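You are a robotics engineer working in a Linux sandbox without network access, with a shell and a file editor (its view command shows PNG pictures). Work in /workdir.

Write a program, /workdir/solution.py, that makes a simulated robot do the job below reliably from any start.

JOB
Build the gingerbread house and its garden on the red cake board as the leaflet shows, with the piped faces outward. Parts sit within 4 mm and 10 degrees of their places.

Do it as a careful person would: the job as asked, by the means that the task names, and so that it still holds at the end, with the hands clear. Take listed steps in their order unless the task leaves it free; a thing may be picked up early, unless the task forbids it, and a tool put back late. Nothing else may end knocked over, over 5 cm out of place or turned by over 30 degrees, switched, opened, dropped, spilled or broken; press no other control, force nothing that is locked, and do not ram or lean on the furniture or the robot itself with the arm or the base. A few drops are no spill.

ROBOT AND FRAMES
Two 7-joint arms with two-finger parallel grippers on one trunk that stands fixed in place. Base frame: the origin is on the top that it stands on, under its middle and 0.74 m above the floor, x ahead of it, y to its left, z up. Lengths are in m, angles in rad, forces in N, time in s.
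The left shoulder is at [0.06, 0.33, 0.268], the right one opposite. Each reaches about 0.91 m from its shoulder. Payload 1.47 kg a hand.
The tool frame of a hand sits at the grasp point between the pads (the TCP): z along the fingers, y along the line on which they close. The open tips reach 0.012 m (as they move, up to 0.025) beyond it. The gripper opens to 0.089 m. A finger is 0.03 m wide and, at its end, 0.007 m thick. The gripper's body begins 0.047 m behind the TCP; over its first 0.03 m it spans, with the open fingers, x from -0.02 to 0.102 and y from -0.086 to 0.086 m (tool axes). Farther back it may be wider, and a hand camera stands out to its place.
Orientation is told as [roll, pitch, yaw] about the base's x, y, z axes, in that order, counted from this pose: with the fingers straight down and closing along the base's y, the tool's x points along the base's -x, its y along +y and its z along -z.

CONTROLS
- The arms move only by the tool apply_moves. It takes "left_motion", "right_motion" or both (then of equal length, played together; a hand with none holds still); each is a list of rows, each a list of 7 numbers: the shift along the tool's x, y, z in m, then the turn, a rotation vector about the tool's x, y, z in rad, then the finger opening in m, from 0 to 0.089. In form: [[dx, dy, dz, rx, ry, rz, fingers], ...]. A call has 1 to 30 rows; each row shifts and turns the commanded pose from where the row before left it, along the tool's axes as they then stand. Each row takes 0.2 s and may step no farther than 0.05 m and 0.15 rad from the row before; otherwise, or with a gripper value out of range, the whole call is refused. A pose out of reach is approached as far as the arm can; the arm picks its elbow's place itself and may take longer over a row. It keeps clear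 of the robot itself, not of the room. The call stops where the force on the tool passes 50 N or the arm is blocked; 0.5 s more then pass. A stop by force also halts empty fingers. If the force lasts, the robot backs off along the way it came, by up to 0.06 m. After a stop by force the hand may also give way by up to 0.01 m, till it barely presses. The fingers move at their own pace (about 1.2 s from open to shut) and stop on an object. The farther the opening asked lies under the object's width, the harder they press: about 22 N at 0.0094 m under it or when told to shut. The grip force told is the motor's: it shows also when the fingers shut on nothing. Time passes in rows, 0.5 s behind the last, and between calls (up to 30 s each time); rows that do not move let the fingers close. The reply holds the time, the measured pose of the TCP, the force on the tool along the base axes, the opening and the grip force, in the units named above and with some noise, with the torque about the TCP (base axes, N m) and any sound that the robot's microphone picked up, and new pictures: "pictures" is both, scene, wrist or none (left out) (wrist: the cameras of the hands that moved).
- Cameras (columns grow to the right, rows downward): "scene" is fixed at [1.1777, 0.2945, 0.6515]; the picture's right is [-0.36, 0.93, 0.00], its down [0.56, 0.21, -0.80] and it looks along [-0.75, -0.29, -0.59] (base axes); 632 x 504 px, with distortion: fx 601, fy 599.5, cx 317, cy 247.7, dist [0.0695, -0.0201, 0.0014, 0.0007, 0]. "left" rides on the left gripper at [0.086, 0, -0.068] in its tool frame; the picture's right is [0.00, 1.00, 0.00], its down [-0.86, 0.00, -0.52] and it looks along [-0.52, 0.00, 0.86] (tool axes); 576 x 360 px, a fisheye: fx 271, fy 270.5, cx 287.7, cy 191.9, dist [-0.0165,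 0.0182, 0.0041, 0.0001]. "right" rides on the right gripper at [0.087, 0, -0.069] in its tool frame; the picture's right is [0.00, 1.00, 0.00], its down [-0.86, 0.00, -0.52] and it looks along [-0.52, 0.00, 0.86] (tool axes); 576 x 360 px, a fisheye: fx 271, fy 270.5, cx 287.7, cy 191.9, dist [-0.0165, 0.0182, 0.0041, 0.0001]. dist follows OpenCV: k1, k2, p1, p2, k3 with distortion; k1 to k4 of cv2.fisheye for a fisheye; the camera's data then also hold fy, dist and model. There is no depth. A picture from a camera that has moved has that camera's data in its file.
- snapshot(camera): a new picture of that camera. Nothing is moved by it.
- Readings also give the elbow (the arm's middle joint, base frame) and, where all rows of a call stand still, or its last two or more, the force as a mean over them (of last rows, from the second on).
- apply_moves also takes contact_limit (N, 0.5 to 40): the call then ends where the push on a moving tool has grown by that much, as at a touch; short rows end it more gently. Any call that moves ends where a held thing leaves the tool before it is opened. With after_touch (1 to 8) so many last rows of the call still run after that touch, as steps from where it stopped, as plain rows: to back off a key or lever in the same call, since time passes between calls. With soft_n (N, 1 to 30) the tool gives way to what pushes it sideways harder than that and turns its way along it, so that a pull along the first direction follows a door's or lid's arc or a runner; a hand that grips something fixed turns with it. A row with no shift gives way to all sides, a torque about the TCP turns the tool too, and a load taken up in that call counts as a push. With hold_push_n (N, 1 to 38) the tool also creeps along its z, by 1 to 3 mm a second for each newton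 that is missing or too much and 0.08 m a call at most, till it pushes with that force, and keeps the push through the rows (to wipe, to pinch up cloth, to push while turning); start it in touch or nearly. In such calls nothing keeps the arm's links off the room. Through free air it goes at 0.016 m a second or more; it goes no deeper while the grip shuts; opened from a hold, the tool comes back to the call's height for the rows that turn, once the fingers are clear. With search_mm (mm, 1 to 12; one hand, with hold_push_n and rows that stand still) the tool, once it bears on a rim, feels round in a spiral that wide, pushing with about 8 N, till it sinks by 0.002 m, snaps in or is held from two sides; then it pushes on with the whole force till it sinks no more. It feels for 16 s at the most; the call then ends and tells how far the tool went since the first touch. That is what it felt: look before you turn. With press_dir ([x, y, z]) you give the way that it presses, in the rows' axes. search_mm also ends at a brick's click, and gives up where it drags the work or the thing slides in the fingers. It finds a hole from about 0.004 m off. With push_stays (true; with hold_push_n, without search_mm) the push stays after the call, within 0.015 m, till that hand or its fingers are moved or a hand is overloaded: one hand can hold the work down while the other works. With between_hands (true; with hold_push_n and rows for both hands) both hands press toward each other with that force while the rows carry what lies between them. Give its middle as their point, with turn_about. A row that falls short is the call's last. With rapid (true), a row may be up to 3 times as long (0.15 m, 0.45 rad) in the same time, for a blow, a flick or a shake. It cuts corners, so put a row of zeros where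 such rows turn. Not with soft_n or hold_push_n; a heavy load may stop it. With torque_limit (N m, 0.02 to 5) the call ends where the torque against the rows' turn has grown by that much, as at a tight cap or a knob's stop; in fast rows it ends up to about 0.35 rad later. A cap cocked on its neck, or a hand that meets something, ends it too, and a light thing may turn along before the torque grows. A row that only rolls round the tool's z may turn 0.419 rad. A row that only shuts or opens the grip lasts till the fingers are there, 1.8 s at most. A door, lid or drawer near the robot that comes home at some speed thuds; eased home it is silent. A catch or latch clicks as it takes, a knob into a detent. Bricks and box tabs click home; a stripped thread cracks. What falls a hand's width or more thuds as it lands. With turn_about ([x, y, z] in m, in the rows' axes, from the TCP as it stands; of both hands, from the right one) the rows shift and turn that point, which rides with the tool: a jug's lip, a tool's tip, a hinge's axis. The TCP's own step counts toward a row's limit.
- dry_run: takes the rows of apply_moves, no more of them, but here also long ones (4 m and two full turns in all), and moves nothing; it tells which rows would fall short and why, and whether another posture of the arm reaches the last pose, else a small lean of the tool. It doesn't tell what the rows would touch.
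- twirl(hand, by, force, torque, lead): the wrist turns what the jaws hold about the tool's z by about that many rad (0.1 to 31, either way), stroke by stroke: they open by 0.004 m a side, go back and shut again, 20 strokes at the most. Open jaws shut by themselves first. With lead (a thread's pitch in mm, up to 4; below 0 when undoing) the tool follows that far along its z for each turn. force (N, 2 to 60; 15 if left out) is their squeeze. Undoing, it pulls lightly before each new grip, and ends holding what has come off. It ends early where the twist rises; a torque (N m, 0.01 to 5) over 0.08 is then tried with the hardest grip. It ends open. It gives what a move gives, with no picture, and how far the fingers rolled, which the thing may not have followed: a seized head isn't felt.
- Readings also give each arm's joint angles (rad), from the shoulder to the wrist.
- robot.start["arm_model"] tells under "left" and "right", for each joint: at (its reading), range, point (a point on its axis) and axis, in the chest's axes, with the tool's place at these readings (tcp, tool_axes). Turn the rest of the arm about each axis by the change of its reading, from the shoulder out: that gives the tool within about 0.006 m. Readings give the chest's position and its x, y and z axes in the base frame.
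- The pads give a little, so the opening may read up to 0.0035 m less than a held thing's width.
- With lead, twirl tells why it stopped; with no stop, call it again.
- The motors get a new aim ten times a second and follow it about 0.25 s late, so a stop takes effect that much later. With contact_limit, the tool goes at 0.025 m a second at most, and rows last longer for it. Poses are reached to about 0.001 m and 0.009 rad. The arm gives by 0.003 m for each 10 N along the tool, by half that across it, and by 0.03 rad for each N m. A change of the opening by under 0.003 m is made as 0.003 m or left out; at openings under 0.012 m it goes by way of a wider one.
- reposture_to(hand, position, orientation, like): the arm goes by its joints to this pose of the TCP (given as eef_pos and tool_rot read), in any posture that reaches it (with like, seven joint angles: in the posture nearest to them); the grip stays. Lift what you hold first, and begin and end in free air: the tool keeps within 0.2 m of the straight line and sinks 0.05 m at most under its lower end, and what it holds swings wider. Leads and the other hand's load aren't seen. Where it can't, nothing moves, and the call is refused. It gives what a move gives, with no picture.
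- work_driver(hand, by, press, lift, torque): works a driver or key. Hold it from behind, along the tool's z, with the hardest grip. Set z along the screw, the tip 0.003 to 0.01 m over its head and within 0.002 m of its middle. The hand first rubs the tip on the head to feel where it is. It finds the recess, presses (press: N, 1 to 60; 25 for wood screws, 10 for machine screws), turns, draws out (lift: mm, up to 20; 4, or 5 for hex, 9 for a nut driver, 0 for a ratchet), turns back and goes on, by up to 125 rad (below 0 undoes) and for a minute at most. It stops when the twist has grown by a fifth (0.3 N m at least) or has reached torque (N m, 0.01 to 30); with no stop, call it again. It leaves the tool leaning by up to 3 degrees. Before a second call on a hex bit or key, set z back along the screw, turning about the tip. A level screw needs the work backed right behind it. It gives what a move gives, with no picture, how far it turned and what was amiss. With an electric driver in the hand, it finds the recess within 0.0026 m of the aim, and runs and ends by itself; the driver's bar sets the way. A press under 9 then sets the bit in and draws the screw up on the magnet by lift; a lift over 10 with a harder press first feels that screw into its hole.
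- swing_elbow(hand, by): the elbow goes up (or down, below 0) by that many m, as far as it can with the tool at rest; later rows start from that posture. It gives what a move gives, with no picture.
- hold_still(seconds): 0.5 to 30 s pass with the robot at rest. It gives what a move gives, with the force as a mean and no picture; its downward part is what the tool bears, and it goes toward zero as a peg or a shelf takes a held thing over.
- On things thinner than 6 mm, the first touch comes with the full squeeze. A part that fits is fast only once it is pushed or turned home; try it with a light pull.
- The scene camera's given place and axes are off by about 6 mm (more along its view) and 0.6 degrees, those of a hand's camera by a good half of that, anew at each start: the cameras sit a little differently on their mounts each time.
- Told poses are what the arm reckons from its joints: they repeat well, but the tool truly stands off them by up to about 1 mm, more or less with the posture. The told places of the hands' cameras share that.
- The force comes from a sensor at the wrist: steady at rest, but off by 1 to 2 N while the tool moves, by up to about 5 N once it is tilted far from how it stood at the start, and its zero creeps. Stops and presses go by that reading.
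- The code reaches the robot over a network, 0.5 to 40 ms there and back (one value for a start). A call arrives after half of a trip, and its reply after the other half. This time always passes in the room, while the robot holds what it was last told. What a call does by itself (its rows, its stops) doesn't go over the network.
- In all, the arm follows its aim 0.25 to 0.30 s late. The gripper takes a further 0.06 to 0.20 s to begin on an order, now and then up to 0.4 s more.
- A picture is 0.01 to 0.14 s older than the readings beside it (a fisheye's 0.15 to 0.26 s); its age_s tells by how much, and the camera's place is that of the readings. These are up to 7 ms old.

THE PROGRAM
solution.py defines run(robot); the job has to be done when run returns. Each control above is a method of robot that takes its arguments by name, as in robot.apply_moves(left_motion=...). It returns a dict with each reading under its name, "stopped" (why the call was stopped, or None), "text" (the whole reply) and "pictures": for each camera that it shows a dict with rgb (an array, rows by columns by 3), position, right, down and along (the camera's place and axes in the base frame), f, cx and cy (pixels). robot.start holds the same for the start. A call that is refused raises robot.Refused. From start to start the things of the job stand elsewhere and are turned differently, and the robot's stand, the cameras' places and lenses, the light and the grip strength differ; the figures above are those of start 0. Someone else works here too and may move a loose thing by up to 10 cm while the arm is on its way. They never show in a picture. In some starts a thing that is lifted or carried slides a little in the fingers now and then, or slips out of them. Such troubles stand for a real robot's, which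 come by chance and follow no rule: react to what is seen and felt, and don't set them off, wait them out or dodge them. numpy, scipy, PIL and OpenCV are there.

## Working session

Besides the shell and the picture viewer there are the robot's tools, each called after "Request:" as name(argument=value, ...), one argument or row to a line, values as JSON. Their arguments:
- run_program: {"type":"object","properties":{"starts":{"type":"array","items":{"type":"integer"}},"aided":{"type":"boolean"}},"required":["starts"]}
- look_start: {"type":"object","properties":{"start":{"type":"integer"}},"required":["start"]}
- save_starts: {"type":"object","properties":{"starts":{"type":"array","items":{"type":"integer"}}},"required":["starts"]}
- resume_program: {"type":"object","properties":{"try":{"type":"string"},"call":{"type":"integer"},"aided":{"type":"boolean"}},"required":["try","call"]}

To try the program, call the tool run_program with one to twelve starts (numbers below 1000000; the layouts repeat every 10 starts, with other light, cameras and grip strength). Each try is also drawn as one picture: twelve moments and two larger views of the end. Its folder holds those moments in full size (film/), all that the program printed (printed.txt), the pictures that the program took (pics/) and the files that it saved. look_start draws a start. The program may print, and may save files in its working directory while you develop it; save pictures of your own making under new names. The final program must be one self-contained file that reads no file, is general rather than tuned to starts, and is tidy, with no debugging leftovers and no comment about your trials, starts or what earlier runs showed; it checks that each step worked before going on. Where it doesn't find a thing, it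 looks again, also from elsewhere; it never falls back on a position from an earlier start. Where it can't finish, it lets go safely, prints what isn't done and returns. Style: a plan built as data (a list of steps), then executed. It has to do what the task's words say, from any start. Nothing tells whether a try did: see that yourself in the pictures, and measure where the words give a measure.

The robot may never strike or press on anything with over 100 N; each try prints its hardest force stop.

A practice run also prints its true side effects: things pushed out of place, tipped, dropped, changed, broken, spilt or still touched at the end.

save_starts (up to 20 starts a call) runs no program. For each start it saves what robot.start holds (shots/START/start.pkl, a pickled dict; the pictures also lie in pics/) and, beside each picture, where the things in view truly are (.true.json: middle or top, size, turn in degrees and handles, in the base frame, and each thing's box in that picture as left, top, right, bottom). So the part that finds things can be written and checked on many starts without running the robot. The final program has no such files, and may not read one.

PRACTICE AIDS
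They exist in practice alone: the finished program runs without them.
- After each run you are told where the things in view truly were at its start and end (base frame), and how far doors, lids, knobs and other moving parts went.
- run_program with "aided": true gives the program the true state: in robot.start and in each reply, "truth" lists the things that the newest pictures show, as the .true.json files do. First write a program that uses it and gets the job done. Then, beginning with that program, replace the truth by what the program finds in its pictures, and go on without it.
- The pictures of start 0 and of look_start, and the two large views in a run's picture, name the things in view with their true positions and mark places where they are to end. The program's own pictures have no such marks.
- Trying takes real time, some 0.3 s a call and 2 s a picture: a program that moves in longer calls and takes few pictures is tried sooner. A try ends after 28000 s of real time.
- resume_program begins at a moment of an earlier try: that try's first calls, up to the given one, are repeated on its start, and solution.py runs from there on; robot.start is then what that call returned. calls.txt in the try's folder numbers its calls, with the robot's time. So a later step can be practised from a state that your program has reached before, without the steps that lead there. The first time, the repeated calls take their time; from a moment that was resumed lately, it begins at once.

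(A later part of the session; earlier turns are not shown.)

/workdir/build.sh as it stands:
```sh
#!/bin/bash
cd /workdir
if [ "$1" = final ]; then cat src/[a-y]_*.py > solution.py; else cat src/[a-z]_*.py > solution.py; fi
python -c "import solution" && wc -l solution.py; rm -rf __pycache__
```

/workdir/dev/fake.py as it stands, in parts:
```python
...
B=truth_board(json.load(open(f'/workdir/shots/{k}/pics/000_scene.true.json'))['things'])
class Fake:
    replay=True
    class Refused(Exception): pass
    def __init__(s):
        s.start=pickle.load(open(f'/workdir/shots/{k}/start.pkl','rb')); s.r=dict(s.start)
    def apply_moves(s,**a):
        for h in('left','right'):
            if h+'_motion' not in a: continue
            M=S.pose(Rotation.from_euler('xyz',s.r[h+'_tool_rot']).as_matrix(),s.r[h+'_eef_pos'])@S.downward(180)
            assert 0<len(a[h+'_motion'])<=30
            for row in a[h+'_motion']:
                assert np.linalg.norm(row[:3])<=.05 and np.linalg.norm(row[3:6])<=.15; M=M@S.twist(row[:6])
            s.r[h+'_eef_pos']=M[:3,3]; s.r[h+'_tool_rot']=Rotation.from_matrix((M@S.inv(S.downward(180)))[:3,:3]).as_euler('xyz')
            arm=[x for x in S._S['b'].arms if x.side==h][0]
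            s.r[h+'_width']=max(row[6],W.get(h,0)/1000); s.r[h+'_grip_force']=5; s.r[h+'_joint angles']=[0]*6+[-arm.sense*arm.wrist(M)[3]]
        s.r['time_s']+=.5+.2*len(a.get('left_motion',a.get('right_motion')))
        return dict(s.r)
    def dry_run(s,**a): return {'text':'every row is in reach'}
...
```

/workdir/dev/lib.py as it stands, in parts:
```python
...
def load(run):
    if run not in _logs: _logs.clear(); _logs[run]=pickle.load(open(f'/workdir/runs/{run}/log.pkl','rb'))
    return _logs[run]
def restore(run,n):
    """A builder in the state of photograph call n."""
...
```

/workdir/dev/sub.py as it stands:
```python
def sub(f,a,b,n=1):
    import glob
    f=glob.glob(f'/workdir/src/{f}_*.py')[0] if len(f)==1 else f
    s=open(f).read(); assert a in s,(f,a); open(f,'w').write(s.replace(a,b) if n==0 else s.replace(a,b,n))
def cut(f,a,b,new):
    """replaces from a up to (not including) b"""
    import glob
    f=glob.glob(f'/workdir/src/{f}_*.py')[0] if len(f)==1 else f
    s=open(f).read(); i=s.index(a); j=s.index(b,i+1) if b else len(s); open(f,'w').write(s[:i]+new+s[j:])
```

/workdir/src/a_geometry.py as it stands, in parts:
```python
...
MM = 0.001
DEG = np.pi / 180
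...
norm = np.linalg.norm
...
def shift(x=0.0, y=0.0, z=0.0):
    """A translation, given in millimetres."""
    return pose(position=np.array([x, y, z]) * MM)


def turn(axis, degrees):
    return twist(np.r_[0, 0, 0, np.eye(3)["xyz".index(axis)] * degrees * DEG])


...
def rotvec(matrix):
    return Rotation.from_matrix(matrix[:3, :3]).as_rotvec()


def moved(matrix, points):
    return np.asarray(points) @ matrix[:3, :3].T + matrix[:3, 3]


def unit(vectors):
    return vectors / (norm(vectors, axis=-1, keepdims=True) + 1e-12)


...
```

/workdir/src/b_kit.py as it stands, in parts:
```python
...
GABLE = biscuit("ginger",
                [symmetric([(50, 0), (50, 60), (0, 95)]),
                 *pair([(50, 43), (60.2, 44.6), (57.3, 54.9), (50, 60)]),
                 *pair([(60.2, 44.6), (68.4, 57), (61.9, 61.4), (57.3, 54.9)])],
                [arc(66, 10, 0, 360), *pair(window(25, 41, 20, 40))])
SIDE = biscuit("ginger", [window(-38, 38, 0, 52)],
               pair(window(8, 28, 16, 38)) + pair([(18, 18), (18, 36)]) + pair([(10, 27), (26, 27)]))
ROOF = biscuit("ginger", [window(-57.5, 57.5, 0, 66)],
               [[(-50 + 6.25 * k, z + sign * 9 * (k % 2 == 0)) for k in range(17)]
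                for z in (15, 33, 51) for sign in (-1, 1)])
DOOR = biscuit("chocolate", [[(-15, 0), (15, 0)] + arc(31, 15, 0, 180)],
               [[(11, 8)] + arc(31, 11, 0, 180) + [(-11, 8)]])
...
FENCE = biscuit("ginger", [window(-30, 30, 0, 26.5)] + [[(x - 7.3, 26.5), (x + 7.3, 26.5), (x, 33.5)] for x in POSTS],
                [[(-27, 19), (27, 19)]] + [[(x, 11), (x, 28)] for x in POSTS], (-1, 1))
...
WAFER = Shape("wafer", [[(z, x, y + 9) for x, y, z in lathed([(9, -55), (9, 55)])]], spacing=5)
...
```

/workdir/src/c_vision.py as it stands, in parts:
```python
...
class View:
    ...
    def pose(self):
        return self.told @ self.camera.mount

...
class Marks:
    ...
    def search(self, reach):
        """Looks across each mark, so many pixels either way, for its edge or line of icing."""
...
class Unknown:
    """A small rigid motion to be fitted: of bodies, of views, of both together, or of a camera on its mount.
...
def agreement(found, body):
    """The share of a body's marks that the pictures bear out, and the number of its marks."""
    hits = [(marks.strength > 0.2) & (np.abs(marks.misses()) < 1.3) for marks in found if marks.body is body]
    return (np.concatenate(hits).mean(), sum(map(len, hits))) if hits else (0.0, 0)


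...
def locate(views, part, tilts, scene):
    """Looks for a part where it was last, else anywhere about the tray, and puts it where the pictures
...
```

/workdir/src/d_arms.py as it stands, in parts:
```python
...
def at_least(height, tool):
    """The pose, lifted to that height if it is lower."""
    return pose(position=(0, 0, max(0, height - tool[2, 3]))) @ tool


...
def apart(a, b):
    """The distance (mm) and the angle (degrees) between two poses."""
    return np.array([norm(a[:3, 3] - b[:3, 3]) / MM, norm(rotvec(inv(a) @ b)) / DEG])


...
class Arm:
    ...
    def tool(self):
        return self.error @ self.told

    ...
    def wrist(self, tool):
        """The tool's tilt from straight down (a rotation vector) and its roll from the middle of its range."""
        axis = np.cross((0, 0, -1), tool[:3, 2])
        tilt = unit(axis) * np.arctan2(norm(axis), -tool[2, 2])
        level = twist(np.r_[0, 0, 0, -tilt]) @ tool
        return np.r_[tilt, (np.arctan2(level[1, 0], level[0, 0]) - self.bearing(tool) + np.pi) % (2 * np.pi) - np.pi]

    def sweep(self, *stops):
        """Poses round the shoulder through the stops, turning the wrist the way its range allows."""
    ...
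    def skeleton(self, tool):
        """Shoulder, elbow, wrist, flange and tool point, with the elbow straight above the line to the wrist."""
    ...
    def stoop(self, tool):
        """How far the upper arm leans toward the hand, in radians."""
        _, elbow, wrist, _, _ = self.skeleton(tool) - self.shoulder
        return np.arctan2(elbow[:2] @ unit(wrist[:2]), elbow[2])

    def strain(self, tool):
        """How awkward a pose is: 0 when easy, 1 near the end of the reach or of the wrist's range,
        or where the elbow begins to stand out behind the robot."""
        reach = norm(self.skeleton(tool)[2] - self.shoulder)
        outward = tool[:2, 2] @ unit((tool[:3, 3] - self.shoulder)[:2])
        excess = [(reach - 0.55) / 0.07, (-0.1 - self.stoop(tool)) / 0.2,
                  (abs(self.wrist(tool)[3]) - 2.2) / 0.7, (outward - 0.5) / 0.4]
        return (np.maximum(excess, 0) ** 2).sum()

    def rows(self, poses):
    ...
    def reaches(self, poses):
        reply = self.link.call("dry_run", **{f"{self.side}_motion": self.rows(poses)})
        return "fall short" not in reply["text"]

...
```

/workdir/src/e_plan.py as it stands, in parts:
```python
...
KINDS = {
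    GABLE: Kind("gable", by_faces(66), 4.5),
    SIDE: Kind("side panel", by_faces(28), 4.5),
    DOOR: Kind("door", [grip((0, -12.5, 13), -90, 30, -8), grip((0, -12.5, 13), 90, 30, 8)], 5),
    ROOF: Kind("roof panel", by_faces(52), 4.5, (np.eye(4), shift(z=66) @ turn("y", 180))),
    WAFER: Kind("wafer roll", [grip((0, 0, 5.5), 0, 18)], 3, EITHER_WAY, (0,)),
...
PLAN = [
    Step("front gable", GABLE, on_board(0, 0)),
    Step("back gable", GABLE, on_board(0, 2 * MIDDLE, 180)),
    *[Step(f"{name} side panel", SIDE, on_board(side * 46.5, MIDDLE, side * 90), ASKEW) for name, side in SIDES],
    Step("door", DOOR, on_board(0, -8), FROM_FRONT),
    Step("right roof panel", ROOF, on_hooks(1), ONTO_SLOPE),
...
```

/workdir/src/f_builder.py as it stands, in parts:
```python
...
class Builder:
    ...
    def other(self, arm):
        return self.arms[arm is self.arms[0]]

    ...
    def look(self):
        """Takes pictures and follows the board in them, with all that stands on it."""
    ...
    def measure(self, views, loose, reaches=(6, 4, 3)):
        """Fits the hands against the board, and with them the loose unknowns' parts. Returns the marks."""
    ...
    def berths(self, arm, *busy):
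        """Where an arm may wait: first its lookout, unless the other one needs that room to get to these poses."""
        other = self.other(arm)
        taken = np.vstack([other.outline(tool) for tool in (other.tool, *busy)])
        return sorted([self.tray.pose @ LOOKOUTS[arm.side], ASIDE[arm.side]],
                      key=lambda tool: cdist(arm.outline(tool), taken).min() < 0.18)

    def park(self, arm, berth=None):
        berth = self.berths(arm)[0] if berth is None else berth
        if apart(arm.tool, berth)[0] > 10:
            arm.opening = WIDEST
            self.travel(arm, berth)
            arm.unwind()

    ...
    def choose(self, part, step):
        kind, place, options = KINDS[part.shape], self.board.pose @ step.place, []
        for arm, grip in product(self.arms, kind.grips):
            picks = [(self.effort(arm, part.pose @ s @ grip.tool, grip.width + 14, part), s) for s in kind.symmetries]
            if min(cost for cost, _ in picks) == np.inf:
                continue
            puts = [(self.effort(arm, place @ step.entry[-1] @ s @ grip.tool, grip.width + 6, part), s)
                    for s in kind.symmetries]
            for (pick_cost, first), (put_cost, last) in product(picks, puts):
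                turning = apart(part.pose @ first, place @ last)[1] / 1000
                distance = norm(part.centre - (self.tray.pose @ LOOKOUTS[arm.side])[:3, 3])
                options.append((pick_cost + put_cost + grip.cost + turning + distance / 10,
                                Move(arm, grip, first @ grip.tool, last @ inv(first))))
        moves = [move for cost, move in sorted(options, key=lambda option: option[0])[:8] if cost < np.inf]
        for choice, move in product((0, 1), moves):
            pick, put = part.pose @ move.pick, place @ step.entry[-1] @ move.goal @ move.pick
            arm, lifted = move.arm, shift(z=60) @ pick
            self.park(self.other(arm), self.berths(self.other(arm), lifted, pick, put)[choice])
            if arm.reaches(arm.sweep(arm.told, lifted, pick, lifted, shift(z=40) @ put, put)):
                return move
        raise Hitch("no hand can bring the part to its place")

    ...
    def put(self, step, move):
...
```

Request:
run_program(
  starts=[48,50,51,53,54,56,57,59],
  aided=true,
)

```text
start 48: the program ran to its end; ended at 810 s after 453 calls; force stops 0; side effects: none; picture: runs/024_start48/film.png
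truly, at the start (base frame, m): red cake board middle [0.437, 0.067, 0.02], turned 46.0 degrees; gingerbread gable middle [0.199, -0.031, 0.058], turned 46.0 degrees; gingerbread gable middle [0.523, 0.309, 0.058], turned 46.0 degrees; gingerbread roof panel middle [0.246, -0.076, 0.043], turned 46.0 degrees; gingerbread roof panel middle [0.57, 0.264, 0.043], turned 46.0 degrees; gingerbread side panel middle [0.314, -0.099, 0.036], turned 46.0 degrees; gingerbread side panel middle [0.597, 0.198, 0.036], turned 46.0 degrees; chocolate door middle [0.174, -0.152, 0.033], turned 46.0 degrees; forked tree biscuit middle [0.245, -0.172, 0.043], turned 46.0 degrees; pointed tree biscuit middle [0.299, -0.209, 0.052], turned 46.0 degrees; gingerbread fence middle [0.365, -0.14, 0.026], turned 46.0 degrees; forked tree biscuit middle [0.666, 0.27, 0.043], turned 46.0 degrees; pointed tree biscuit middle [0.706, 0.218, 0.052], turned 46.0 degrees; gingerbread fence middle [0.64, 0.149, 0.026], turned 46.0 degrees; wafer roll middle [0.557, -0.047, 0.019], turned -44.0 degrees; yellow fruit drop middle [0.419, -0.178, 0.021], turned 46.0 degrees
truly, at the end (base frame, m): red cake board middle [0.437, 0.067, 0.02], turned 46.0 degrees; gingerbread gable middle [0.438, 0.066, 0.07], turned 47.0 degrees; gingerbread gable middle [0.376, 0.126, 0.07], turned -134.0 degrees; gingerbread roof panel middle [0.385, 0.073, 0.099], turned -44.0 degrees; gingerbread roof panel middle [0.429, 0.119, 0.099], turned 136.0 degrees; gingerbread side panel middle [0.374, 0.063, 0.048], turned -44.0 degrees; gingerbread side panel middle [0.439, 0.129, 0.048], turned 136.0 degrees; chocolate door middle [0.443, 0.061, 0.045], turned 47.0 degrees; forked tree biscuit middle [0.338,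 0.023, 0.055], turned 46.0 degrees; pointed tree biscuit middle [0.338, 0.023, 0.064], turned -44.0 degrees; gingerbread fence middle [0.436, -0.057, 0.038], turned 46.0 degrees; forked tree biscuit middle [0.475, 0.169, 0.055], turned 46.0 degrees; pointed tree biscuit middle [0.475, 0.168, 0.064], turned -44.0 degrees; gingerbread fence middle [0.561, 0.073, 0.038], turned 46.0 degrees; wafer roll middle [0.407, 0.096, 0.126], turned -134.0 degrees; yellow fruit drop middle [0.454, 0.013, 0.033], turned 46.0 degrees
The house and its garden are built.
real 1089 cpu 104

start 50: the program ran to its end; ended at 796 s after 460 calls; force stops 0; side effects: none; picture: runs/024_start50/film.png
truly, at the start (base frame, m): red cake board middle [0.458, 0.094, 0.02], turned 45.0 degrees; gingerbread gable middle [0.217, 0.004, 0.058], turned 45.0 degrees; gingerbread gable middle [0.552, 0.334, 0.058], turned 45.0 degrees; gingerbread roof panel middle [0.262, -0.042, 0.043], turned 45.0 degrees; gingerbread roof panel middle [0.597, 0.288, 0.043], turned 45.0 degrees; gingerbread side panel middle [0.329, -0.067, 0.036], turned 45.0 degrees; gingerbread side panel middle [0.621, 0.22, 0.036], turned 45.0 degrees; chocolate door middle [0.187, -0.116, 0.033], turned 45.0 degrees; forked tree biscuit middle [0.258, -0.137, 0.043], turned 45.0 degrees; pointed tree biscuit middle [0.311, -0.177, 0.052], turned 45.0 degrees; gingerbread fence middle [0.378, -0.11, 0.026], turned 45.0 degrees; forked tree biscuit middle [0.693, 0.29, 0.043], turned 45.0 degrees; pointed tree biscuit middle [0.731, 0.237, 0.052], turned 45.0 degrees; gingerbread fence middle [0.663, 0.17, 0.026], turned 45.0 degrees; wafer roll middle [0.573, -0.023, 0.019], turned -45.0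 degrees; yellow fruit drop middle [0.431, -0.149, 0.021], turned 45.0 degrees
truly, at the end (base frame, m): red cake board middle [0.458, 0.094, 0.02], turned 45.0 degrees; gingerbread gable middle [0.458, 0.094, 0.07], turned 45.0 degrees; gingerbread gable middle [0.398, 0.155, 0.07], turned -136.0 degrees; gingerbread roof panel middle [0.405, 0.102, 0.099], turned -46.0 degrees; gingerbread roof panel middle [0.451, 0.147, 0.099], turned 134.0 degrees; gingerbread side panel middle [0.395, 0.091, 0.048], turned -45.0 degrees; gingerbread side panel middle [0.462, 0.156, 0.048], turned 135.0 degrees; chocolate door middle [0.464, 0.089, 0.045], turned 46.0 degrees; forked tree biscuit middle [0.357, 0.054, 0.055], turned 45.0 degrees; pointed tree biscuit middle [0.358, 0.054, 0.064], turned -46.0 degrees; gingerbread fence middle [0.454, -0.029, 0.038], turned 45.0 degrees; forked tree biscuit middle [0.5, 0.195, 0.055], turned 45.0 degrees; pointed tree biscuit middle [0.5, 0.195, 0.064], turned -45.0 degrees; gingerbread fence middle [0.582, 0.097, 0.038], turned 44.0 degrees; wafer roll middle [0.429, 0.124, 0.126], turned -135.0 degrees; yellow fruit drop middle [0.473, 0.041, 0.033], turned 45.0 degrees
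The house and its garden are built.
real 1084 cpu 104

start 51: the program ran to its end; ended at 798 s after 446 calls; force stops 0; side effects: none; picture: runs/024_start51/film.png
truly, at the start (base frame, m): red cake board middle [0.417, 0.03, 0.02], turned 44.0 degrees; gingerbread gable middle [0.175, -0.056, 0.058], turned 44.0 degrees; gingerbread gable middle [0.515, 0.268, 0.058], turned 44.0 degrees; gingerbread roof panel middle [0.219, -0.103, 0.043], turned 44.0 degrees; gingerbread roof panel middle [0.56, 0.221, 0.043], turned 44.0 degrees; gingerbread side panel middle [0.286, -0.13, 0.036], turned 44.0 degrees; gingerbread side panel middle [0.583, 0.153, 0.036], turned 44.0 degrees; chocolate door middle [0.143, -0.176, 0.033], turned 44.0 degrees; forked tree biscuit middle [0.213, -0.199, 0.043], turned 44.0 degrees; pointed tree biscuit middle [0.266, -0.239, 0.052], turned 44.0 degrees; gingerbread fence middle [0.334, -0.173, 0.026], turned 44.0 degrees; forked tree biscuit middle [0.655, 0.222, 0.043], turned 44.0 degrees; pointed tree biscuit middle [0.693, 0.168, 0.052], turned 44.0 degrees; gingerbread fence middle [0.624, 0.103, 0.026], turned 44.0 degrees; wafer roll middle [0.531, -0.09, 0.019], turned -46.0 degrees; yellow fruit drop middle [0.386, -0.213, 0.021], turned 44.0 degrees
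truly, at the end (base frame, m): red cake board middle [0.417, 0.03, 0.02], turned 44.0 degrees; gingerbread gable middle [0.418, 0.03, 0.07], turned 44.0 degrees; gingerbread gable middle [0.359, 0.091, 0.07], turned -136.0 degrees; gingerbread roof panel middle [0.365, 0.038, 0.099], turned -46.0 degrees; gingerbread roof panel middle [0.412, 0.083, 0.099], turned 134.0 degrees; gingerbread side panel middle [0.355, 0.028, 0.048], turned -46.0 degrees; gingerbread side panel middle [0.422, 0.092, 0.048], turned 134.0 degrees; chocolate door middle [0.423, 0.024, 0.045], turned 43.0 degrees; forked tree biscuit middle [0.316, -0.009, 0.055], turned 44.0 degrees; pointed tree biscuit middle [0.316, -0.009, 0.064], turned -46.0 degrees; gingerbread fence middle [0.411, -0.094, 0.038], turned 44.0 degrees; forked tree biscuit middle [0.461, 0.129, 0.055], turned 44.0 degrees; pointed tree biscuit middle [0.461, 0.129, 0.064], turned -47.0 degrees; gingerbread fence middle [0.541, 0.03, 0.038], turned 44.0 degrees; wafer roll middle [0.389, 0.06, 0.126], turned -136.0 degrees; yellow fruit drop middle [0.431, -0.024, 0.033], turned 44.0 degrees
The house and its garden are built.
real 1069 cpu 101

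start 53: the program ran to its end; ended at 978 s after 532 calls; force stops 0; side effects: none; picture: runs/024_start53/film.png
truly, at the start (base frame, m): red cake board middle [0.42, 0.032, 0.02], turned 44.0 degrees; gingerbread gable middle [0.179, -0.057, 0.058], turned 44.0 degrees; gingerbread gable middle [0.515, 0.271, 0.058], turned 44.0 degrees; gingerbread roof panel middle [0.224, -0.103, 0.043], turned 44.0 degrees; gingerbread roof panel middle [0.561, 0.225, 0.043], turned 44.0 degrees; gingerbread side panel middle [0.291, -0.129, 0.036], turned 44.0 degrees; gingerbread side panel middle [0.584, 0.157, 0.036], turned 44.0 degrees; chocolate door middle [0.149, -0.177, 0.033], turned 44.0 degrees; forked tree biscuit middle [0.219, -0.199, 0.043], turned 44.0 degrees; pointed tree biscuit middle [0.272, -0.238, 0.052], turned 44.0 degrees; gingerbread fence middle [0.34, -0.172, 0.026], turned 44.0 degrees; forked tree biscuit middle [0.656, 0.227, 0.043], turned 44.0 degrees; pointed tree biscuit middle [0.694, 0.173, 0.052], turned 44.0 degrees; gingerbread fence middle [0.626, 0.107, 0.026], turned 44.0 degrees; wafer roll middle [0.535, -0.086, 0.019], turned -46.0 degrees; yellow fruit drop middle [0.392, -0.212, 0.021], turned 44.0 degrees
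truly, at the end (base frame, m): red cake board middle [0.42, 0.032, 0.02], turned 44.0 degrees; gingerbread gable middle [0.42, 0.032, 0.07], turned 44.0 degrees; gingerbread gable middle [0.361, 0.093, 0.07], turned -136.0 degrees; gingerbread roof panel middle [0.367, 0.04, 0.099], turned -46.0 degrees; gingerbread roof panel middle [0.414, 0.085, 0.099], turned 134.0 degrees; gingerbread side panel middle [0.358, 0.03, 0.048], turned -46.0 degrees; gingerbread side panel middle [0.423, 0.095, 0.048], turned 134.0 degrees; chocolate door middle [0.426, 0.026, 0.045], turned 45.0 degrees; forked tree biscuit middle [0.319, -0.008, 0.055], turned 44.0 degrees; pointed tree biscuit middle [0.32, -0.008, 0.064], turned 134.0 degrees; gingerbread fence middle [0.415, -0.092, 0.038], turned 44.0 degrees; forked tree biscuit middle [0.462, 0.133, 0.055], turned 44.0 degrees; pointed tree biscuit middle [0.462, 0.132, 0.064], turned 134.0 degrees; gingerbread fence middle [0.544, 0.034, 0.038], turned 44.0 degrees; wafer roll middle [0.391, 0.063, 0.126], turned 44.0 degrees; yellow fruit drop middle [0.435, -0.02, 0.033], turned 41.0 degrees
@ 304 put
left pointed tree: the hand was held up on its way
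@ 438 pick
back left drop: the part is not where it was
The house and its garden are built.
real 1140 cpu 105

start 54: the program ran to its end; ended at 831 s after 453 calls; force stops 0; side effects: none; picture: runs/024_start54/film.png
truly, at the start (base frame, m): red cake board middle [0.462, 0.085, 0.02], turned 45.0 degrees; gingerbread gable middle [0.222, -0.007, 0.058], turned 45.0 degrees; gingerbread gable middle [0.553, 0.326, 0.058], turned 45.0 degrees; gingerbread roof panel middle [0.268, -0.053, 0.043], turned 45.0 degrees; gingerbread roof panel middle [0.599, 0.28, 0.043], turned 45.0 degrees; gingerbread side panel middle [0.335, -0.077, 0.036], turned 45.0 degrees; gingerbread side panel middle [0.624, 0.213, 0.036], turned 45.0 degrees; chocolate door middle [0.193, -0.127, 0.033], turned 45.0 degrees; forked tree biscuit middle [0.264, -0.148, 0.043], turned 45.0 degrees; pointed tree biscuit middle [0.317, -0.187, 0.052], turned 45.0 degrees; gingerbread fence middle [0.384, -0.12, 0.026], turned 45.0 degrees; forked tree biscuit middle [0.695, 0.284, 0.043], turned 45.0 degrees; pointed tree biscuit middle [0.734, 0.231, 0.052], turned 45.0 degrees; gingerbread fence middle [0.667, 0.164, 0.026], turned 45.0 degrees; wafer roll middle [0.579, -0.031, 0.019], turned -45.0 degrees; yellow fruit drop middle [0.437, -0.159, 0.021], turned 45.0 degrees
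truly, at the end (base frame, m): red cake board middle [0.462, 0.085, 0.02], turned 45.0 degrees; gingerbread gable middle [0.462, 0.085, 0.07], turned 45.0 degrees; gingerbread gable middle [0.402, 0.146, 0.07], turned -135.0 degrees; gingerbread roof panel middle [0.409, 0.093, 0.099], turned -45.0 degrees; gingerbread roof panel middle [0.455, 0.138, 0.099], turned 135.0 degrees; gingerbread side panel middle [0.399, 0.082, 0.048], turned -45.0 degrees; gingerbread side panel middle [0.466, 0.148, 0.048], turned 135.0 degrees; chocolate door middle [0.468, 0.08, 0.045], turned 45.0 degrees; forked tree biscuit middle [0.362, 0.044, 0.055], turned 45.0 degrees; pointed tree biscuit middle [0.362, 0.044, 0.064], turned 135.0 degrees; gingerbread fence middle [0.459, -0.038, 0.038], turned 45.0 degrees; forked tree biscuit middle [0.503, 0.186, 0.055], turned 45.0 degrees; pointed tree biscuit middle [0.503, 0.186, 0.064], turned 135.0 degrees; gingerbread fence middle [0.586, 0.089, 0.038], turned 45.0 degrees; wafer roll middle [0.432, 0.115, 0.126], turned 45.0 degrees; yellow fruit drop middle [0.477, 0.032, 0.033], turned 45.0 degrees
The house and its garden are built.
real 1076 cpu 101

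start 56: the program ran to its end; ended at 852 s after 471 calls; force stops 0; side effects: none; picture: runs/024_start56/film.png
truly, at the start (base frame, m): red cake board middle [0.451, 0.049, 0.02], turned 45.0 degrees; gingerbread gable middle [0.211, -0.044, 0.058], turned 45.0 degrees; gingerbread gable middle [0.541, 0.291, 0.058], turned 45.0 degrees; gingerbread roof panel middle [0.258, -0.09, 0.043], turned 45.0 degrees; gingerbread roof panel middle [0.587, 0.245, 0.043], turned 45.0 degrees; gingerbread side panel middle [0.325, -0.114, 0.036], turned 45.0 degrees; gingerbread side panel middle [0.613, 0.178, 0.036], turned 45.0 degrees; chocolate door middle [0.184, -0.165, 0.033], turned 45.0 degrees; forked tree biscuit middle [0.255, -0.185, 0.043], turned 45.0 degrees; pointed tree biscuit middle [0.308, -0.224, 0.052], turned 45.0 degrees; gingerbread fence middle [0.375, -0.156, 0.026], turned 45.0 degrees; forked tree biscuit middle [0.683, 0.249, 0.043], turned 45.0 degrees; pointed tree biscuit middle [0.722, 0.197, 0.052], turned 45.0 degrees; gingerbread fence middle [0.655, 0.129, 0.026], turned 45.0 degrees; wafer roll middle [0.569, -0.066, 0.019], turned -45.0 degrees; yellow fruit drop middle [0.428, -0.195, 0.021], turned 45.0 degrees
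truly, at the end (base frame, m): red cake board middle [0.451, 0.049, 0.02], turned 45.0 degrees; gingerbread gable middle [0.451, 0.05, 0.07], turned 46.0 degrees; gingerbread gable middle [0.39, 0.109, 0.07], turned -134.0 degrees; gingerbread roof panel middle [0.399, 0.055, 0.099], turned -44.0 degrees; gingerbread roof panel middle [0.443, 0.103, 0.098], turned 136.0 degrees; gingerbread side panel middle [0.388, 0.045, 0.048], turned -44.0 degrees; gingerbread side panel middle [0.453, 0.112, 0.048], turned 136.0 degrees; chocolate door middle [0.457, 0.043, 0.045], turned 46.0 degrees; forked tree biscuit middle [0.351, 0.008, 0.055], turned 45.0 degrees; pointed tree biscuit middle [0.351, 0.008, 0.064], turned -44.0 degrees; gingerbread fence middle [0.449, -0.075, 0.038], turned 45.0 degrees; forked tree biscuit middle [0.491, 0.151, 0.055], turned 46.0 degrees; pointed tree biscuit middle [0.491, 0.15, 0.064], turned -44.0 degrees; gingerbread fence middle [0.575, 0.054, 0.038], turned 46.0 degrees; wafer roll middle [0.422, 0.078, 0.126], turned -135.0 degrees; yellow fruit drop middle [0.467, -0.004, 0.033], turned 46.0 degrees
The house and its garden are built.
real 1041 cpu 99

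start 57: the program ran to its end; ended at 844 s after 477 calls; force stops 0; side effects: none; picture: runs/024_start57/film.png
truly, at the start (base frame, m): red cake board middle [0.391, 0.023, 0.02], turned 43.0 degrees; gingerbread gable middle [0.148, -0.06, 0.058], turned 43.0 degrees; gingerbread gable middle [0.491, 0.26, 0.058], turned 43.0 degrees; gingerbread roof panel middle [0.192, -0.108, 0.043], turned 43.0 degrees; gingerbread roof panel middle [0.536, 0.213, 0.043], turned 43.0 degrees; gingerbread side panel middle [0.259, -0.135, 0.036], turned 43.0 degrees; gingerbread side panel middle [0.558, 0.145, 0.036], turned 43.0 degrees; chocolate door middle [0.115, -0.179, 0.033], turned 43.0 degrees; forked tree biscuit middle [0.185, -0.203, 0.043], turned 43.0 degrees; pointed tree biscuit middle [0.237, -0.244, 0.052], turned 43.0 degrees; gingerbread fence middle [0.307, -0.179, 0.026], turned 43.0 degrees; forked tree biscuit middle [0.631, 0.213, 0.043], turned 43.0 degrees; pointed tree biscuit middle [0.668, 0.159, 0.052], turned 43.0 degrees; gingerbread fence middle [0.599, 0.094, 0.026], turned 43.0 degrees; wafer roll middle [0.504, -0.097, 0.019], turned -47.0 degrees; yellow fruit drop middle [0.358, -0.22, 0.021], turned 43.0 degrees
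truly, at the end (base frame, m): red cake board middle [0.391, 0.023, 0.02], turned 43.0 degrees; gingerbread gable middle [0.392, 0.024, 0.07], turned 43.0 degrees; gingerbread gable middle [0.333, 0.086, 0.07], turned -137.0 degrees; gingerbread roof panel middle [0.34, 0.032, 0.098], turned -47.0 degrees; gingerbread roof panel middle [0.385, 0.077, 0.098], turned 133.0 degrees; gingerbread side panel middle [0.328, 0.022, 0.048], turned -47.0 degrees; gingerbread side panel middle [0.395, 0.086, 0.048], turned 133.0 degrees; chocolate door middle [0.397, 0.018, 0.045], turned 44.0 degrees; forked tree biscuit middle [0.29, -0.014, 0.055], turned 43.0 degrees; pointed tree biscuit middle [0.29, -0.015, 0.064], turned -47.0 degrees; gingerbread fence middle [0.384, -0.1, 0.038], turned 43.0 degrees; forked tree biscuit middle [0.436, 0.122, 0.055], turned 43.0 degrees; pointed tree biscuit middle [0.436, 0.122, 0.064], turned -47.0 degrees; gingerbread fence middle [0.515, 0.023, 0.038], turned 43.0 degrees; wafer roll middle [0.363, 0.054, 0.126], turned -137.0 degrees; yellow fruit drop middle [0.405, -0.031, 0.033], turned 43.0 degrees
The house and its garden are built.
real 1049 cpu 100

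start 59: the program ran to its end; ended at 818 s after 454 calls; force stops 0; side effects: none; picture: runs/024_start59/film.png
truly, at the start (base frame, m): red cake board middle [0.426, 0.045, 0.02], turned 45.0 degrees; gingerbread gable middle [0.185, -0.045, 0.058], turned 45.0 degrees; gingerbread gable middle [0.52, 0.285, 0.058], turned 45.0 degrees; gingerbread roof panel middle [0.23, -0.091, 0.043], turned 45.0 degrees; gingerbread roof panel middle [0.565, 0.238, 0.043], turned 45.0 degrees; gingerbread side panel middle [0.297, -0.117, 0.036], turned 45.0 degrees; gingerbread side panel middle [0.589, 0.171, 0.036], turned 45.0 degrees; chocolate door middle [0.156, -0.165, 0.033], turned 45.0 degrees; forked tree biscuit middle [0.226, -0.187, 0.043], turned 45.0 degrees; pointed tree biscuit middle [0.279, -0.226, 0.052], turned 45.0 degrees; gingerbread fence middle [0.346, -0.16, 0.026], turned 45.0 degrees; forked tree biscuit middle [0.661, 0.241, 0.043], turned 45.0 degrees; pointed tree biscuit middle [0.699, 0.188, 0.052], turned 45.0 degrees; gingerbread fence middle [0.631, 0.121, 0.026], turned 45.0 degrees; wafer roll middle [0.542, -0.073, 0.019], turned -45.0 degrees; yellow fruit drop middle [0.399, -0.199, 0.021], turned 45.0 degrees
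truly, at the end (base frame, m): red cake board middle [0.426, 0.045, 0.02], turned 45.0 degrees; gingerbread gable middle [0.426, 0.044, 0.07], turned 45.0 degrees; gingerbread gable middle [0.367, 0.105, 0.07], turned -135.0 degrees; gingerbread roof panel middle [0.373, 0.052, 0.098], turned -46.0 degrees; gingerbread roof panel middle [0.419, 0.097, 0.099], turned 134.0 degrees; gingerbread side panel middle [0.363, 0.042, 0.048], turned -45.0 degrees; gingerbread side panel middle [0.43, 0.107, 0.048], turned 135.0 degrees; chocolate door middle [0.431, 0.038, 0.045], turned 45.0 degrees; forked tree biscuit middle [0.325, 0.005, 0.055], turned 45.0 degrees; pointed tree biscuit middle [0.326, 0.005, 0.064], turned 136.0 degrees; gingerbread fence middle [0.421, -0.079, 0.038], turned 45.0 degrees; forked tree biscuit middle [0.468, 0.145, 0.055], turned 45.0 degrees; pointed tree biscuit middle [0.468, 0.145, 0.064], turned 135.0 degrees; gingerbread fence middle [0.55, 0.047, 0.038], turned 45.0 degrees; wafer roll middle [0.396, 0.075, 0.126], turned 44.0 degrees; yellow fruit drop middle [0.44, -0.009, 0.033], turned 45.0 degrees
The house and its garden are built.
real 1017 cpu 101
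```

```bash
cd /workdir; W=260 ./lr 024_start53 296 322 | grep -v INSPECT; ls runs/024_start53 runs/024_start53/film | tr '\n' ' '; ls runs/024_start53/pics | tail -8; cat > dev/score.py <<'EOF'
# score.py runs... : true errors of the parts at the last photograph of aided runs
from lib import *
def score(th):
    b=[t for t in th if 'board' in t['name']][0]; best=None
    for dy in np.arange(-.5,.51,.1):
        B=pose(position=(*b['centre'][:2],0))@turn('z',b['yaw']+dy); E=[]
        for t in th:
            c=[]
            for s in PLAN:
                if KINDS[s.shape].name.split()[0] in t['name']:
                    P=moved(B@s.place,s.shape.centre-(0,0,.001*(s.shape is FENCE))); y=rotvec(B)[2]/DEG+np.arctan2(s.place[1,0],s.place[0,0])/DEG
                    per=1e-9 if 'drop' in t['name'] else 360 if s.shape in(GABLE,SIDE,ROOF,DOOR) else 180
                    c.append((norm(P-t['centre'])/MM,abs((t['yaw']-y-90*(s.shape is WAFER)+per/2)%per-per/2),s.name))
            if c: E.append(min(c))
        if best is None or sum(e[0]**2 for e in E)<sum(e[0]**2 for e in best): best=E
    return '%d parts, worst %.1f mm %s, %.0f deg'%(len({e[2] for e in best}),max(best)[0],max(best)[2],max(e[1] for e in best))
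if __name__=='__main__':
  for a in sys.argv[1:]:
    for r in sorted(glob.glob(f'/workdir/runs/{a}*/log.pkl')):
        run=r.split('/')[-2]; _,log=load(run)
        th=[x[2]['truth'] for x in log if not isinstance(x[2],str) and 'state' in x[1]][-1]
        print(run,score(th),'tilt',max(t['tilt'] for t in th if 'roof' not in t['name'] and 'wafer' not in t['name']),[x[2]['heard'] for x in log if 'heard' in x[2]])
EOF
cd dev; python score.py 023 024
```

```text
296 l 1 [-294.3 -89.5 101.8] F [0.3 0. -0.3] w 13.2 0.1 
297 l 1 [-294.3 -89.5 101.9] F [0.4 0.1 -0.1] w 7.2 1.6 
298 l 1 [-294.3 -89.5 101.8] F [0.4 0.2 -0.5] w 7.2 1.2 
299 l 1 [-294.4 -89.4 101.8] F [0.6 0.2 -0.1] w 12.8 0.1 
300 l 1 [-294.4 -89.4 101.9] F [0.5 0.2 -0.2] w 12.8 0.0 
301 l 1 [-294.3 -89.5 101.8] F [0.4 0.6 -0.3] w 6.8 2.7 
302 l 1 [-294.3 -89.5 101.8] F [0.6 0.3 -0.2] w 6.8 2.4 
303 l 3 [-294. -89.3 115.6] F [0.4 0. -0.6] w 7.2 3.5 
304 l 18 [-294. -89. 165.1] F [0.8 0.1 -0.2] w 7.2 2.8 {'left hand out of reach, approached as far as the arm can': 'row 3 (row 3: the arm would meet the other arm; short by 0.008 m and 0.0 rad)'}
304 HITCH in put the hand was held up on its way
305 l 3 [-294.6 -89.4 130.7] F [0.4 -0.3 -0.2] w 7.2 2.5 
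306 l 11 c4 [-294.2 -89.5 101.5] F [0.7 -0.1 -0.2] w 7.2 2.7 
307 l 1 [-294.3 -89.4 101.4] F [0.3 0.4 -0.6] w 14.0 0.1 
308 l 1 [-294.2 -89.5 101.5] F [0.5 0.1 -0.6] w 14.0 0.0 
309 l 6 [-294.6 -89.6 132.9] F [0.6 0.1 -0.3] w 14.0 0.2 
310 l 1 [-294.6 -89.5 132.8] F [0.8 0.2 -0.6] w 22.0 0.2 
311 l 1 [-294.5 -89.5 132.7] F [0.2 0.4 -0.7] w 22.0 0.0 
312 l 7 [-294.6 -89.5 163.8] F [0.4 -0.1 -0.3] w 22.0 0.1 {'left hand out of reach, approached as far as the arm can': 'row 6 (row 6: the arm would meet the other arm; short by 0.004 m and 0.0 rad)'}
313 l 25 [250.5 50. 169.5] F [1.2 0.2 -0.5] w 88.8 0.0 
314 r 1 [-951.9 -345.3 200.5] F [-0.6 -0.2 0.6] w 88.8 0.1 
315 r 1 [-951.9 -345.3 200.5] F [-0.7 -0.3 0.4] w 88.8 0.0 
316 r 7 [-952.3 -344.9 240.5] F [-0.5 -0.2 0.4] w 88.8 0.0 
317 r 29 [-190.8 -192.9 150.1] F [-0.6 -0.6 0.8] w 88.8 0.1 
318 repos r 0 [-191.1 -193. 149.5] F [-0.9 -0.8 0.5] w 88.8 0.1 
318 STEP left pointed tree
319 locate 0.1 s 0.9007352941176471 [-295. -88.7 9.7 0.1 -0.1 -0.4]
320 r 29 [-950.9 -346.9 201.7] F [-0.8 -0.4 0.7] w 88.8 0.1 
321 swing r 0 [-950.4 -347.5 201.5] F [-0.6 -0.1 0.9] w 88.8 0.1 
322 repos r 0 [-950.4 -347.5 201.7] F [-0.6 -0.5 0.6] w 88.8 0.0 
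runs/024_start53: calls.txt film film.png log.pkl log.txt pics printed.txt solution.py  runs/024_start53/film: 00_0s.png 01_182s.png 02_447s.png 03_601s.png 04_713s.png 05_772s.png 06_839s.png 07_871s.png 08_902s.png 09_931s.png 10_968s.png 11_978s.png 547_scene.json
547_scene.png
552_left.json
552_left.png
552_right.json
552_right.png
552_scene.json
552_scene.png
023_start37 15 parts, worst 1.5 mm left roof panel, 1 deg tilt 0 []
023_start41 15 parts, worst 1.5 mm left roof panel, 1 deg tilt 1 []
023_start42 15 parts, worst 1.7 mm left roof panel, 0 deg tilt 0 []
023_start45 15 parts, worst 2.1 mm right side panel, 1 deg tilt 0 []
023_start48 15 parts, worst 237.7 mm left pointed tree, 90 deg tilt 0 []
023_start49 15 parts, worst 1.6 mm left roof panel, 0 deg tilt 0 []
024_start48 15 parts, worst 1.5 mm front gable, 1 deg tilt 0 []
024_start50 15 parts, worst 1.1 mm right side panel, 1 deg tilt 0 []
024_start51 15 parts, worst 1.4 mm wafer roll on the ridge, 1 deg tilt 0 []
024_start53 15 parts, worst 1.5 mm back left drop, 1 deg tilt 0 []
024_start54 15 parts, worst 1.2 mm back gable, 0 deg tilt 0 []
024_start56 15 parts, worst 1.5 mm right roof panel, 0 deg tilt 0 []
024_start57 15 parts, worst 1.7 mm left roof panel, 1 deg tilt 0 []
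024_start59 15 parts, worst 1.4 mm door, 2 deg tilt 0 []
```

```bash
cd /workdir; Q=1 W=220 ./lr 024_start53 272 281 | grep -v INSPECT;  Q=1 W=220 ./lr 024_start53 303 304;  Q=1 W=220 ./lr 024_start53 322 327;  Q=1 W=220 ./lr 024_start53 340 352 | grep -v ' l 1 '; grep -h -o "{'[a-z]* hand out[^}]*}" runs/02[1-4]*/log.txt | sed 's/[0-9]\+/N/g' | sort | uniq -c; grep -c 'hand out' runs/02[1-4]*/log.txt | grep -v ':0'; grep -h ' dry ' runs/02[1-4]*/log.txt | cut -c1-250 | head
```

```text
272 l 8 c4 [100.7 42. 84.7] q [0.2 0.2 0.3 2.3 -0.1 0.7 -1.9] F [0.4 -0.1 0.3] w 7.2 1.5 
273 fit [0. 0.3 0. 0. 0. 0.1] | white:0.42/52,0.95/472,0.97/581 forke:0.58/24,0.62/16,0.82/33
273 wide [0. 0.1 1.1 0. 0.4 0.] 0.76/75
273 wide [-0.9 0.1 1. 0. 2.4 0.] 0.73/75
274 l 1 [100.5 42.2 84.7] q [0.2 0.2 0.3 2.3 -0.1 0.7 -1.9] F [0.3 0.4 -0.2] w 12.8 0.0 
275 l 1 [100.6 42.1 84.7] q [0.2 0.2 0.3 2.3 -0.1 0.7 -1.9] F [0.4 0.2 -0.1] w 12.8 0.1 
276 l 8 [100.3 42.4 127.1] q [0.2 0.1 0.3 2.3 -0. 0.8 -1.9] F [0.4 -0.3 -0.4] w 12.8 0.1 
277 l 25 [250.5 50.2 170.] q [0.1 0.4 -0.1 1.7 0.3 1.3 0.8] F [1.3 0.4 -0.7] w 88.8 0.1 
278 fit [-0. -0. -0. -0. -0. 0.] | white:0.82/483,0.96/472,0.97/598 gable:0.90/21,0.95/58,0.93/29
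278 fit [-0.2 0.3 -0.2 -1.1 -0.6 0.1] | white:0.83/477,0.95/473,0.97/598 gable:0.86/21,0.91/58,0.88/33
278 PLACED right forked tree
278 STEP left pointed tree
279 r 29 [-951. -345.8 199.6] q [-0.9 0.5 -1. 1.7 0.4 1.2 0.1] F [-0.2 -0.1 0.3] w 88.8 0.1 
280 swing r 0 [-952. -346.1 200.4] q [-1.2 0.4 -0.7 1.7 0.2 1.1 0.2] F [-0.7 -0.2 0.8] w 88.8 0.0 
281 repos r 0 [-951.6 -346.3 200.8] q [-1.7 0.3 -0. 1.7 0. 1.1 0.4] F [-0.2 -0.1 0.6] w 88.8 0.2 
303 l 3 [-294. -89.3 115.6] q [0.8 0.6 0.5 1.6 -0.3 1. -0.9] F [0.4 0. -0.6] w 7.2 3.5 
304 l 18 [-294. -89. 165.1] q [0.8 0.6 0.5 1.5 -0.3 1.1 -1.] F [0.8 0.1 -0.2] w 7.2 2.8 {'left hand out of reach, approached as far as the arm can': 'row 3 (row 3: the arm would meet the other arm; short by 0.008 m and 0
304 HITCH in put the hand was held up on its way
322 repos r 0 [-950.4 -347.5 201.7] q [-1.7 0.3 -0. 1.7 0. 1.1 0.4] F [-0.6 -0.5 0.6] w 88.8 0.0 
323 l 19 [-295.7 -88.4 124.1] q [0.9 0.6 0.4 1.6 -0.3 1. 0.2] F [0.6 -0.1 -0.1] w 88.8 0.0 
324 locate 0.1 s 0.9634146341463414 [-294.6 -89.1 9.5 -0. 0.2 0.5]
324 FOUND pointed tree [-294.6 -89.1 9.5 -0. 0.2 0.5]
325 move left [-0. -0. 92.2 0. 180. 0.] [0. 0. 0. 0. 0. 0.]
326 l 11 [-293.7 -88.7 135.6] q [0.7 0.6 0.6 1.6 -0.4 1.1 -0.9] F [1.1 0. 0.1] w 21.2 0.0 
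327 swing l 0 [-293.5 -89.1 135.9] q [0.9 0.6 0.3 1.6 -0.2 1. -1.] F [0.9 -0.4 -0.5] w 21.2 0.0 
347 l 3 [-293.6 -89. 115.2] q [0.9 0.6 0.3 1.6 -0.2 1. -1.] F [0.5 0.1 -0.8] w 7.2 2.4 
348 l 18 [-101.4 43.4 211.6] q [2.5 0.8 -1.9 2.2 0.8 1.4 -0.5] F [0.8 0.2 -0.6] w 7.2 2.6 
349 swing l 0 [-100.9 42.8 211.3] q [3. 0.2 -2.2 2.2 0.2 1.1 -0.] F [0.9 -0.1 -0.1] w 6.8 2.5 
351 l 6 c3 [-100.2 42.6 186.7] q [2.8 0.3 -2. 2.3 0.3 1. -0.1] F [0.5 0.4 -0.4] w 6.8 2.7 
352 r 29 [-190.3 -193. 149.3] q [-0.7 -0.3 0.7 2.5 0.7 1. 1.1] F [-0.7 -0.3 0.6] w 88.8 0.0 
      6 {'left hand out of reach, approached as far as the arm can': 'row N (row N: the arm would meet the other arm; short by N.N m and N.N rad)'}
runs/022_start37/log.txt:1
runs/022_start47/log.txt:1
runs/023_start37/log.txt:1
runs/024_start53/log.txt:2
runs/024_start57/log.txt:1
[278  556.9]    dry left hand would fall short: row 4, 5, 6, 7 (row 4: the arm would meet the other arm; short by 0.029 m and 0.157 rad; another posture of the arm reaches the last pose)
[279  556.9]    dry left hand would fall short: row 4, 5, 6, 7 (row 4: the arm would meet the other arm; short by 0.029 m and 0.157 rad; another posture of the arm reaches the last pose)
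[276  546.1]    dry left hand would fall short: row 4, 5, 6, 7 (row 4: the arm would meet the other arm; short by 0.028 m and 0.14 rad; another posture of the arm reaches the last pose)
[277  546.1]    dry left hand would fall short: row 4, 5, 6, 7 (row 4: the arm would meet the other arm; short by 0.028 m and 0.14 rad; another posture of the arm reaches the last pose)
[282  564.0]    dry left hand would fall short: row 4, 5, 6, 7 (row 4: the arm would meet the other arm; short by 0.029 m and 0.157 rad; another posture of the arm reaches the last pose)
[283  564.0]    dry left hand would fall short: row 4, 5, 6, 7 (row 4: the arm would meet the other arm; short by 0.029 m and 0.157 rad; another posture of the arm reaches the last pose)
[306  578.4]    dry left hand would fall short: row 4, 6 (row 4: the arm would meet the other arm; short by 0.006 m and 0.035 rad; another posture of the arm reaches the last pose)
[307  578.4]    dry left hand would fall short: row 4, 6 (row 4: the arm would meet the other arm; short by 0.006 m and 0.035 rad; another posture of the arm reaches the last pose)
```

```bash
cd /workdir/dev; cat > ed.py <<'EOF'
from sub import *
cut('d','        """How awkward','        return (np.maximum(excess','''        """How awkward a pose is: 0 when easy, 1 near the end of the reach or of the wrist's range,
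        where the elbow begins to stand out behind the robot, or the camera to meet the other shoulder."""
        reach = norm(self.skeleton(tool)[2] - self.shoulder)
        outward = tool[:2, 2] @ unit((tool[:3, 3] - self.shoulder)[:2])
        leeway = norm((moved(tool, (0.1, 0, -0.07)) - self.shoulder * (1, -1, 1))[:2])
        excess = [(reach - 0.55) / 0.07, (-0.1 - self.stoop(tool)) / 0.2, (0.22 - leeway) / 0.1,
                  (abs(self.wrist(tool)[3]) - 2.2) / 0.7, (outward - 0.5) / 0.4]
''')
cut('f','            arm, lifted = move.arm','                return move','''            arm, (lifted, above) = move.arm, (at_least(put[2, 3] + 0.08, tool) for tool in (pick, put))
            self.park(self.other(arm), self.berths(self.other(arm), lifted, pick, put)[choice])
            if arm.reaches(arm.sweep(arm.told, lifted, pick, lifted, above, put)):
''')
sub('/workdir/dev/fake.py',"class Fake:","if len(sys.argv)>2: dx,dy,da=map(float,sys.argv[2:5]); B=S.shift(dx,dy)@B@S.turn('z',da)\nclass Fake:")
EOF
python ed.py; cd ..; ./build.sh; cd dev; for k in 3 7 "7 -25 -20 -4" "4 25 20 4"; do python fake.py $k | head -3 | tr '\n' ' '; echo; grep -E ' move' /tmp/log.txt | sed 's/.*move //; s/[][]/ /g' | awk '{printf "%s%s(%d,%d,%d) ", substr($1,1,1), "", $5,$6,$7}'; echo; done
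cat > f1.py <<'EOF'
# when were drops moved? and: does locate find a part whose belief is displaced?
from lib import *
import re
for r in sorted(glob.glob('/workdir/runs/*/printed.txt')):
    run=r.split('/')[-2]
    if run<'017' or 'not where it was' not in open(r).read(): continue
    txt=open(r.replace('printed','log')).read(); n0=int(re.search(r'\[ *(\d+)[^\n]*not where it was',txt)[1]); _,log=load(run)
    b=restore(run,n0); k=min(range(18),key=lambda k:min(norm(b.parts[k].centre-moved(x.tool,(0,0,.06))) for x in b.arms)); out=[]
    for n in [n for n,(c,a,_) in enumerate(log[:n0],1) if 'state' in a and 'inspect' in a['state']['by']][-3:]:
        b=restore(run,n); p=b.parts[k]; out.append('%d:%.2f/%d'%(n,*agreement(b.measure(b.look(),[Unknown(p.pose,.3,.3,[p])]),p)))
    print(run,n0,k,out)
EOF
python f1.py
```

```text
1464 solution.py
The house and its garden are built. real 18 cpu 19 
l(180,0,0) l(180,0,0) r(180,0,0) l(0,180,0) l(-123,123,8) l(0,180,0) l(180,0,0) r(180,0,0) l(180,0,0) l(0,180,0) l(180,0,0) l(178,0,23) r(127,127,0) l(127,-127,0) r(127,-127,0) l(127,-127,0) r(68,-166,0) l(159,-66,21) 
The house and its garden are built. real 19 cpu 20 
l(180,0,0) l(180,0,0) l(180,0,0) l(0,180,0) l(-123,123,8) l(0,180,0) l(180,0,0) r(180,0,0) l(180,0,0) l(180,0,0) l(180,0,0) l(180,0,0) r(127,-127,0) l(127,-127,0) r(127,-127,0) l(127,-127,0) r(127,-127,0) l(159,-66,21) 
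The house and its garden are built. real 21 cpu 22 
l(180,0,0) l(180,0,0) l(180,0,0) l(0,180,0) l(-123,123,8) l(0,180,0) l(180,0,0) r(180,0,0) l(180,0,0) l(180,0,0) l(180,0,0) l(0,180,0) l(127,-127,0) l(127,-127,0) r(127,-127,0) l(127,-127,0) l(127,-127,0) l(119,-119,15) 
The house and its garden are built. real 14 cpu 16 
r(180,0,0) l(180,0,0) r(180,0,0) l(0,180,0) r(-123,123,8) l(0,180,0) l(180,0,0) r(180,0,0) r(180,0,0) l(180,0,0) r(180,0,0) l(0,165,0) r(127,-127,0) l(127,-127,0) r(127,-127,0) l(127,-127,0) r(68,-166,0) l(159,-66,21) 
017_start27 418 5 ['376:0.89/98', '395:0.88/102', '414:0.88/102']
018_start36 372 16 ['298:0.83/291', '327:0.82/291', '348:0.09/210']
018_start39 346 3 ['301:0.84/102', '323:0.83/102', '342:0.87/102']
022_start40 433 2 ['391:0.91/102', '410:0.95/102', '429:0.86/102']
023_start49 445 5 ['401:1.00/97', '422:0.98/102', '441:1.00/102']
024_start53 438 3 ['393:0.97/102', '415:0.94/102', '434:0.93/102']
```

```bash
cd /workdir/dev; cat > f2.py <<'EOF'
from lib import *
rng=np.random.default_rng(0)
for run in sys.argv[1:]:
    _,log=load(run); n=[n for n,(c,a,_) in enumerate(log,1) if 'state' in a and 'inspect' in a['state']['by']][0]
    b=restore(run,n); views=b.look(); out=[]
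    for k,p in enumerate(b.parts):
        if p in b.placed.values(): continue
        P=p.pose; a=rng.uniform(0,7); p.pose=shift(70*np.cos(a),70*np.sin(a))@P@turn('z',rng.normal()*15)
        s=locate(views,p,KINDS[p.shape].tilts,b.scene); C=pose(position=p.shape.centre)
        e=min((apart(p.pose@y@C,P@C) for y in KINDS[p.shape].symmetries),key=sum); p.pose=P
        out.append('%d:%.2f'%(k,s)+('' if e[0]<4 and e[1]<(25 if 2<=k<=5 else 8) else '(%.0f,%.0f)'%tuple(e)))
    print(run,*out,flush=True)
EOF
timeout 500 python f2.py 024_start48 024_start50 024_start57 023_start42 022_start44
```

```text
024_start48 0:0.41(371,95) 1:0.93 2:0.87 3:0.95 4:0.88 5:0.92 7:0.89 8:0.87 9:0.62 10:0.81 11:0.89 12:0.92 13:0.92 14:0.99 15:0.89 16:0.85 17:0.89
024_start50 0:0.47(3,83) 1:0.96 2:0.88 3:0.84 4:0.91 5:0.89 7:0.91 8:0.90 9:0.71 10:0.86 11:0.69(70,4) 12:0.87(1,180) 13:0.83 14:0.88 15:0.93 16:0.86 17:0.95
024_start57 0:0.77 1:0.96 2:0.84 3:0.91 4:0.98 5:0.93 7:0.92 8:0.67(624,88) 9:0.85 10:0.91 11:0.97 12:0.93 13:0.94 14:0.89 15:0.95 16:0.90 17:0.92
023_start42 0:0.32(572,140) 1:0.83 2:0.84 3:0.91 4:1.00 5:0.95 7:0.96 8:0.93 9:0.88 10:0.83 11:0.94 12:0.91 13:0.94 14:0.99 15:0.90 16:0.87 17:0.73(68,4)
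022_start44 0:0.56(343,121) 1:0.79 2:0.87 3:0.81 4:0.94 5:0.90 7:0.97 8:0.95 9:0.90 10:0.85 11:0.95 12:0.94 13:0.92 14:0.93 15:0.88(66,1) 16:0.86 17:0.95
```

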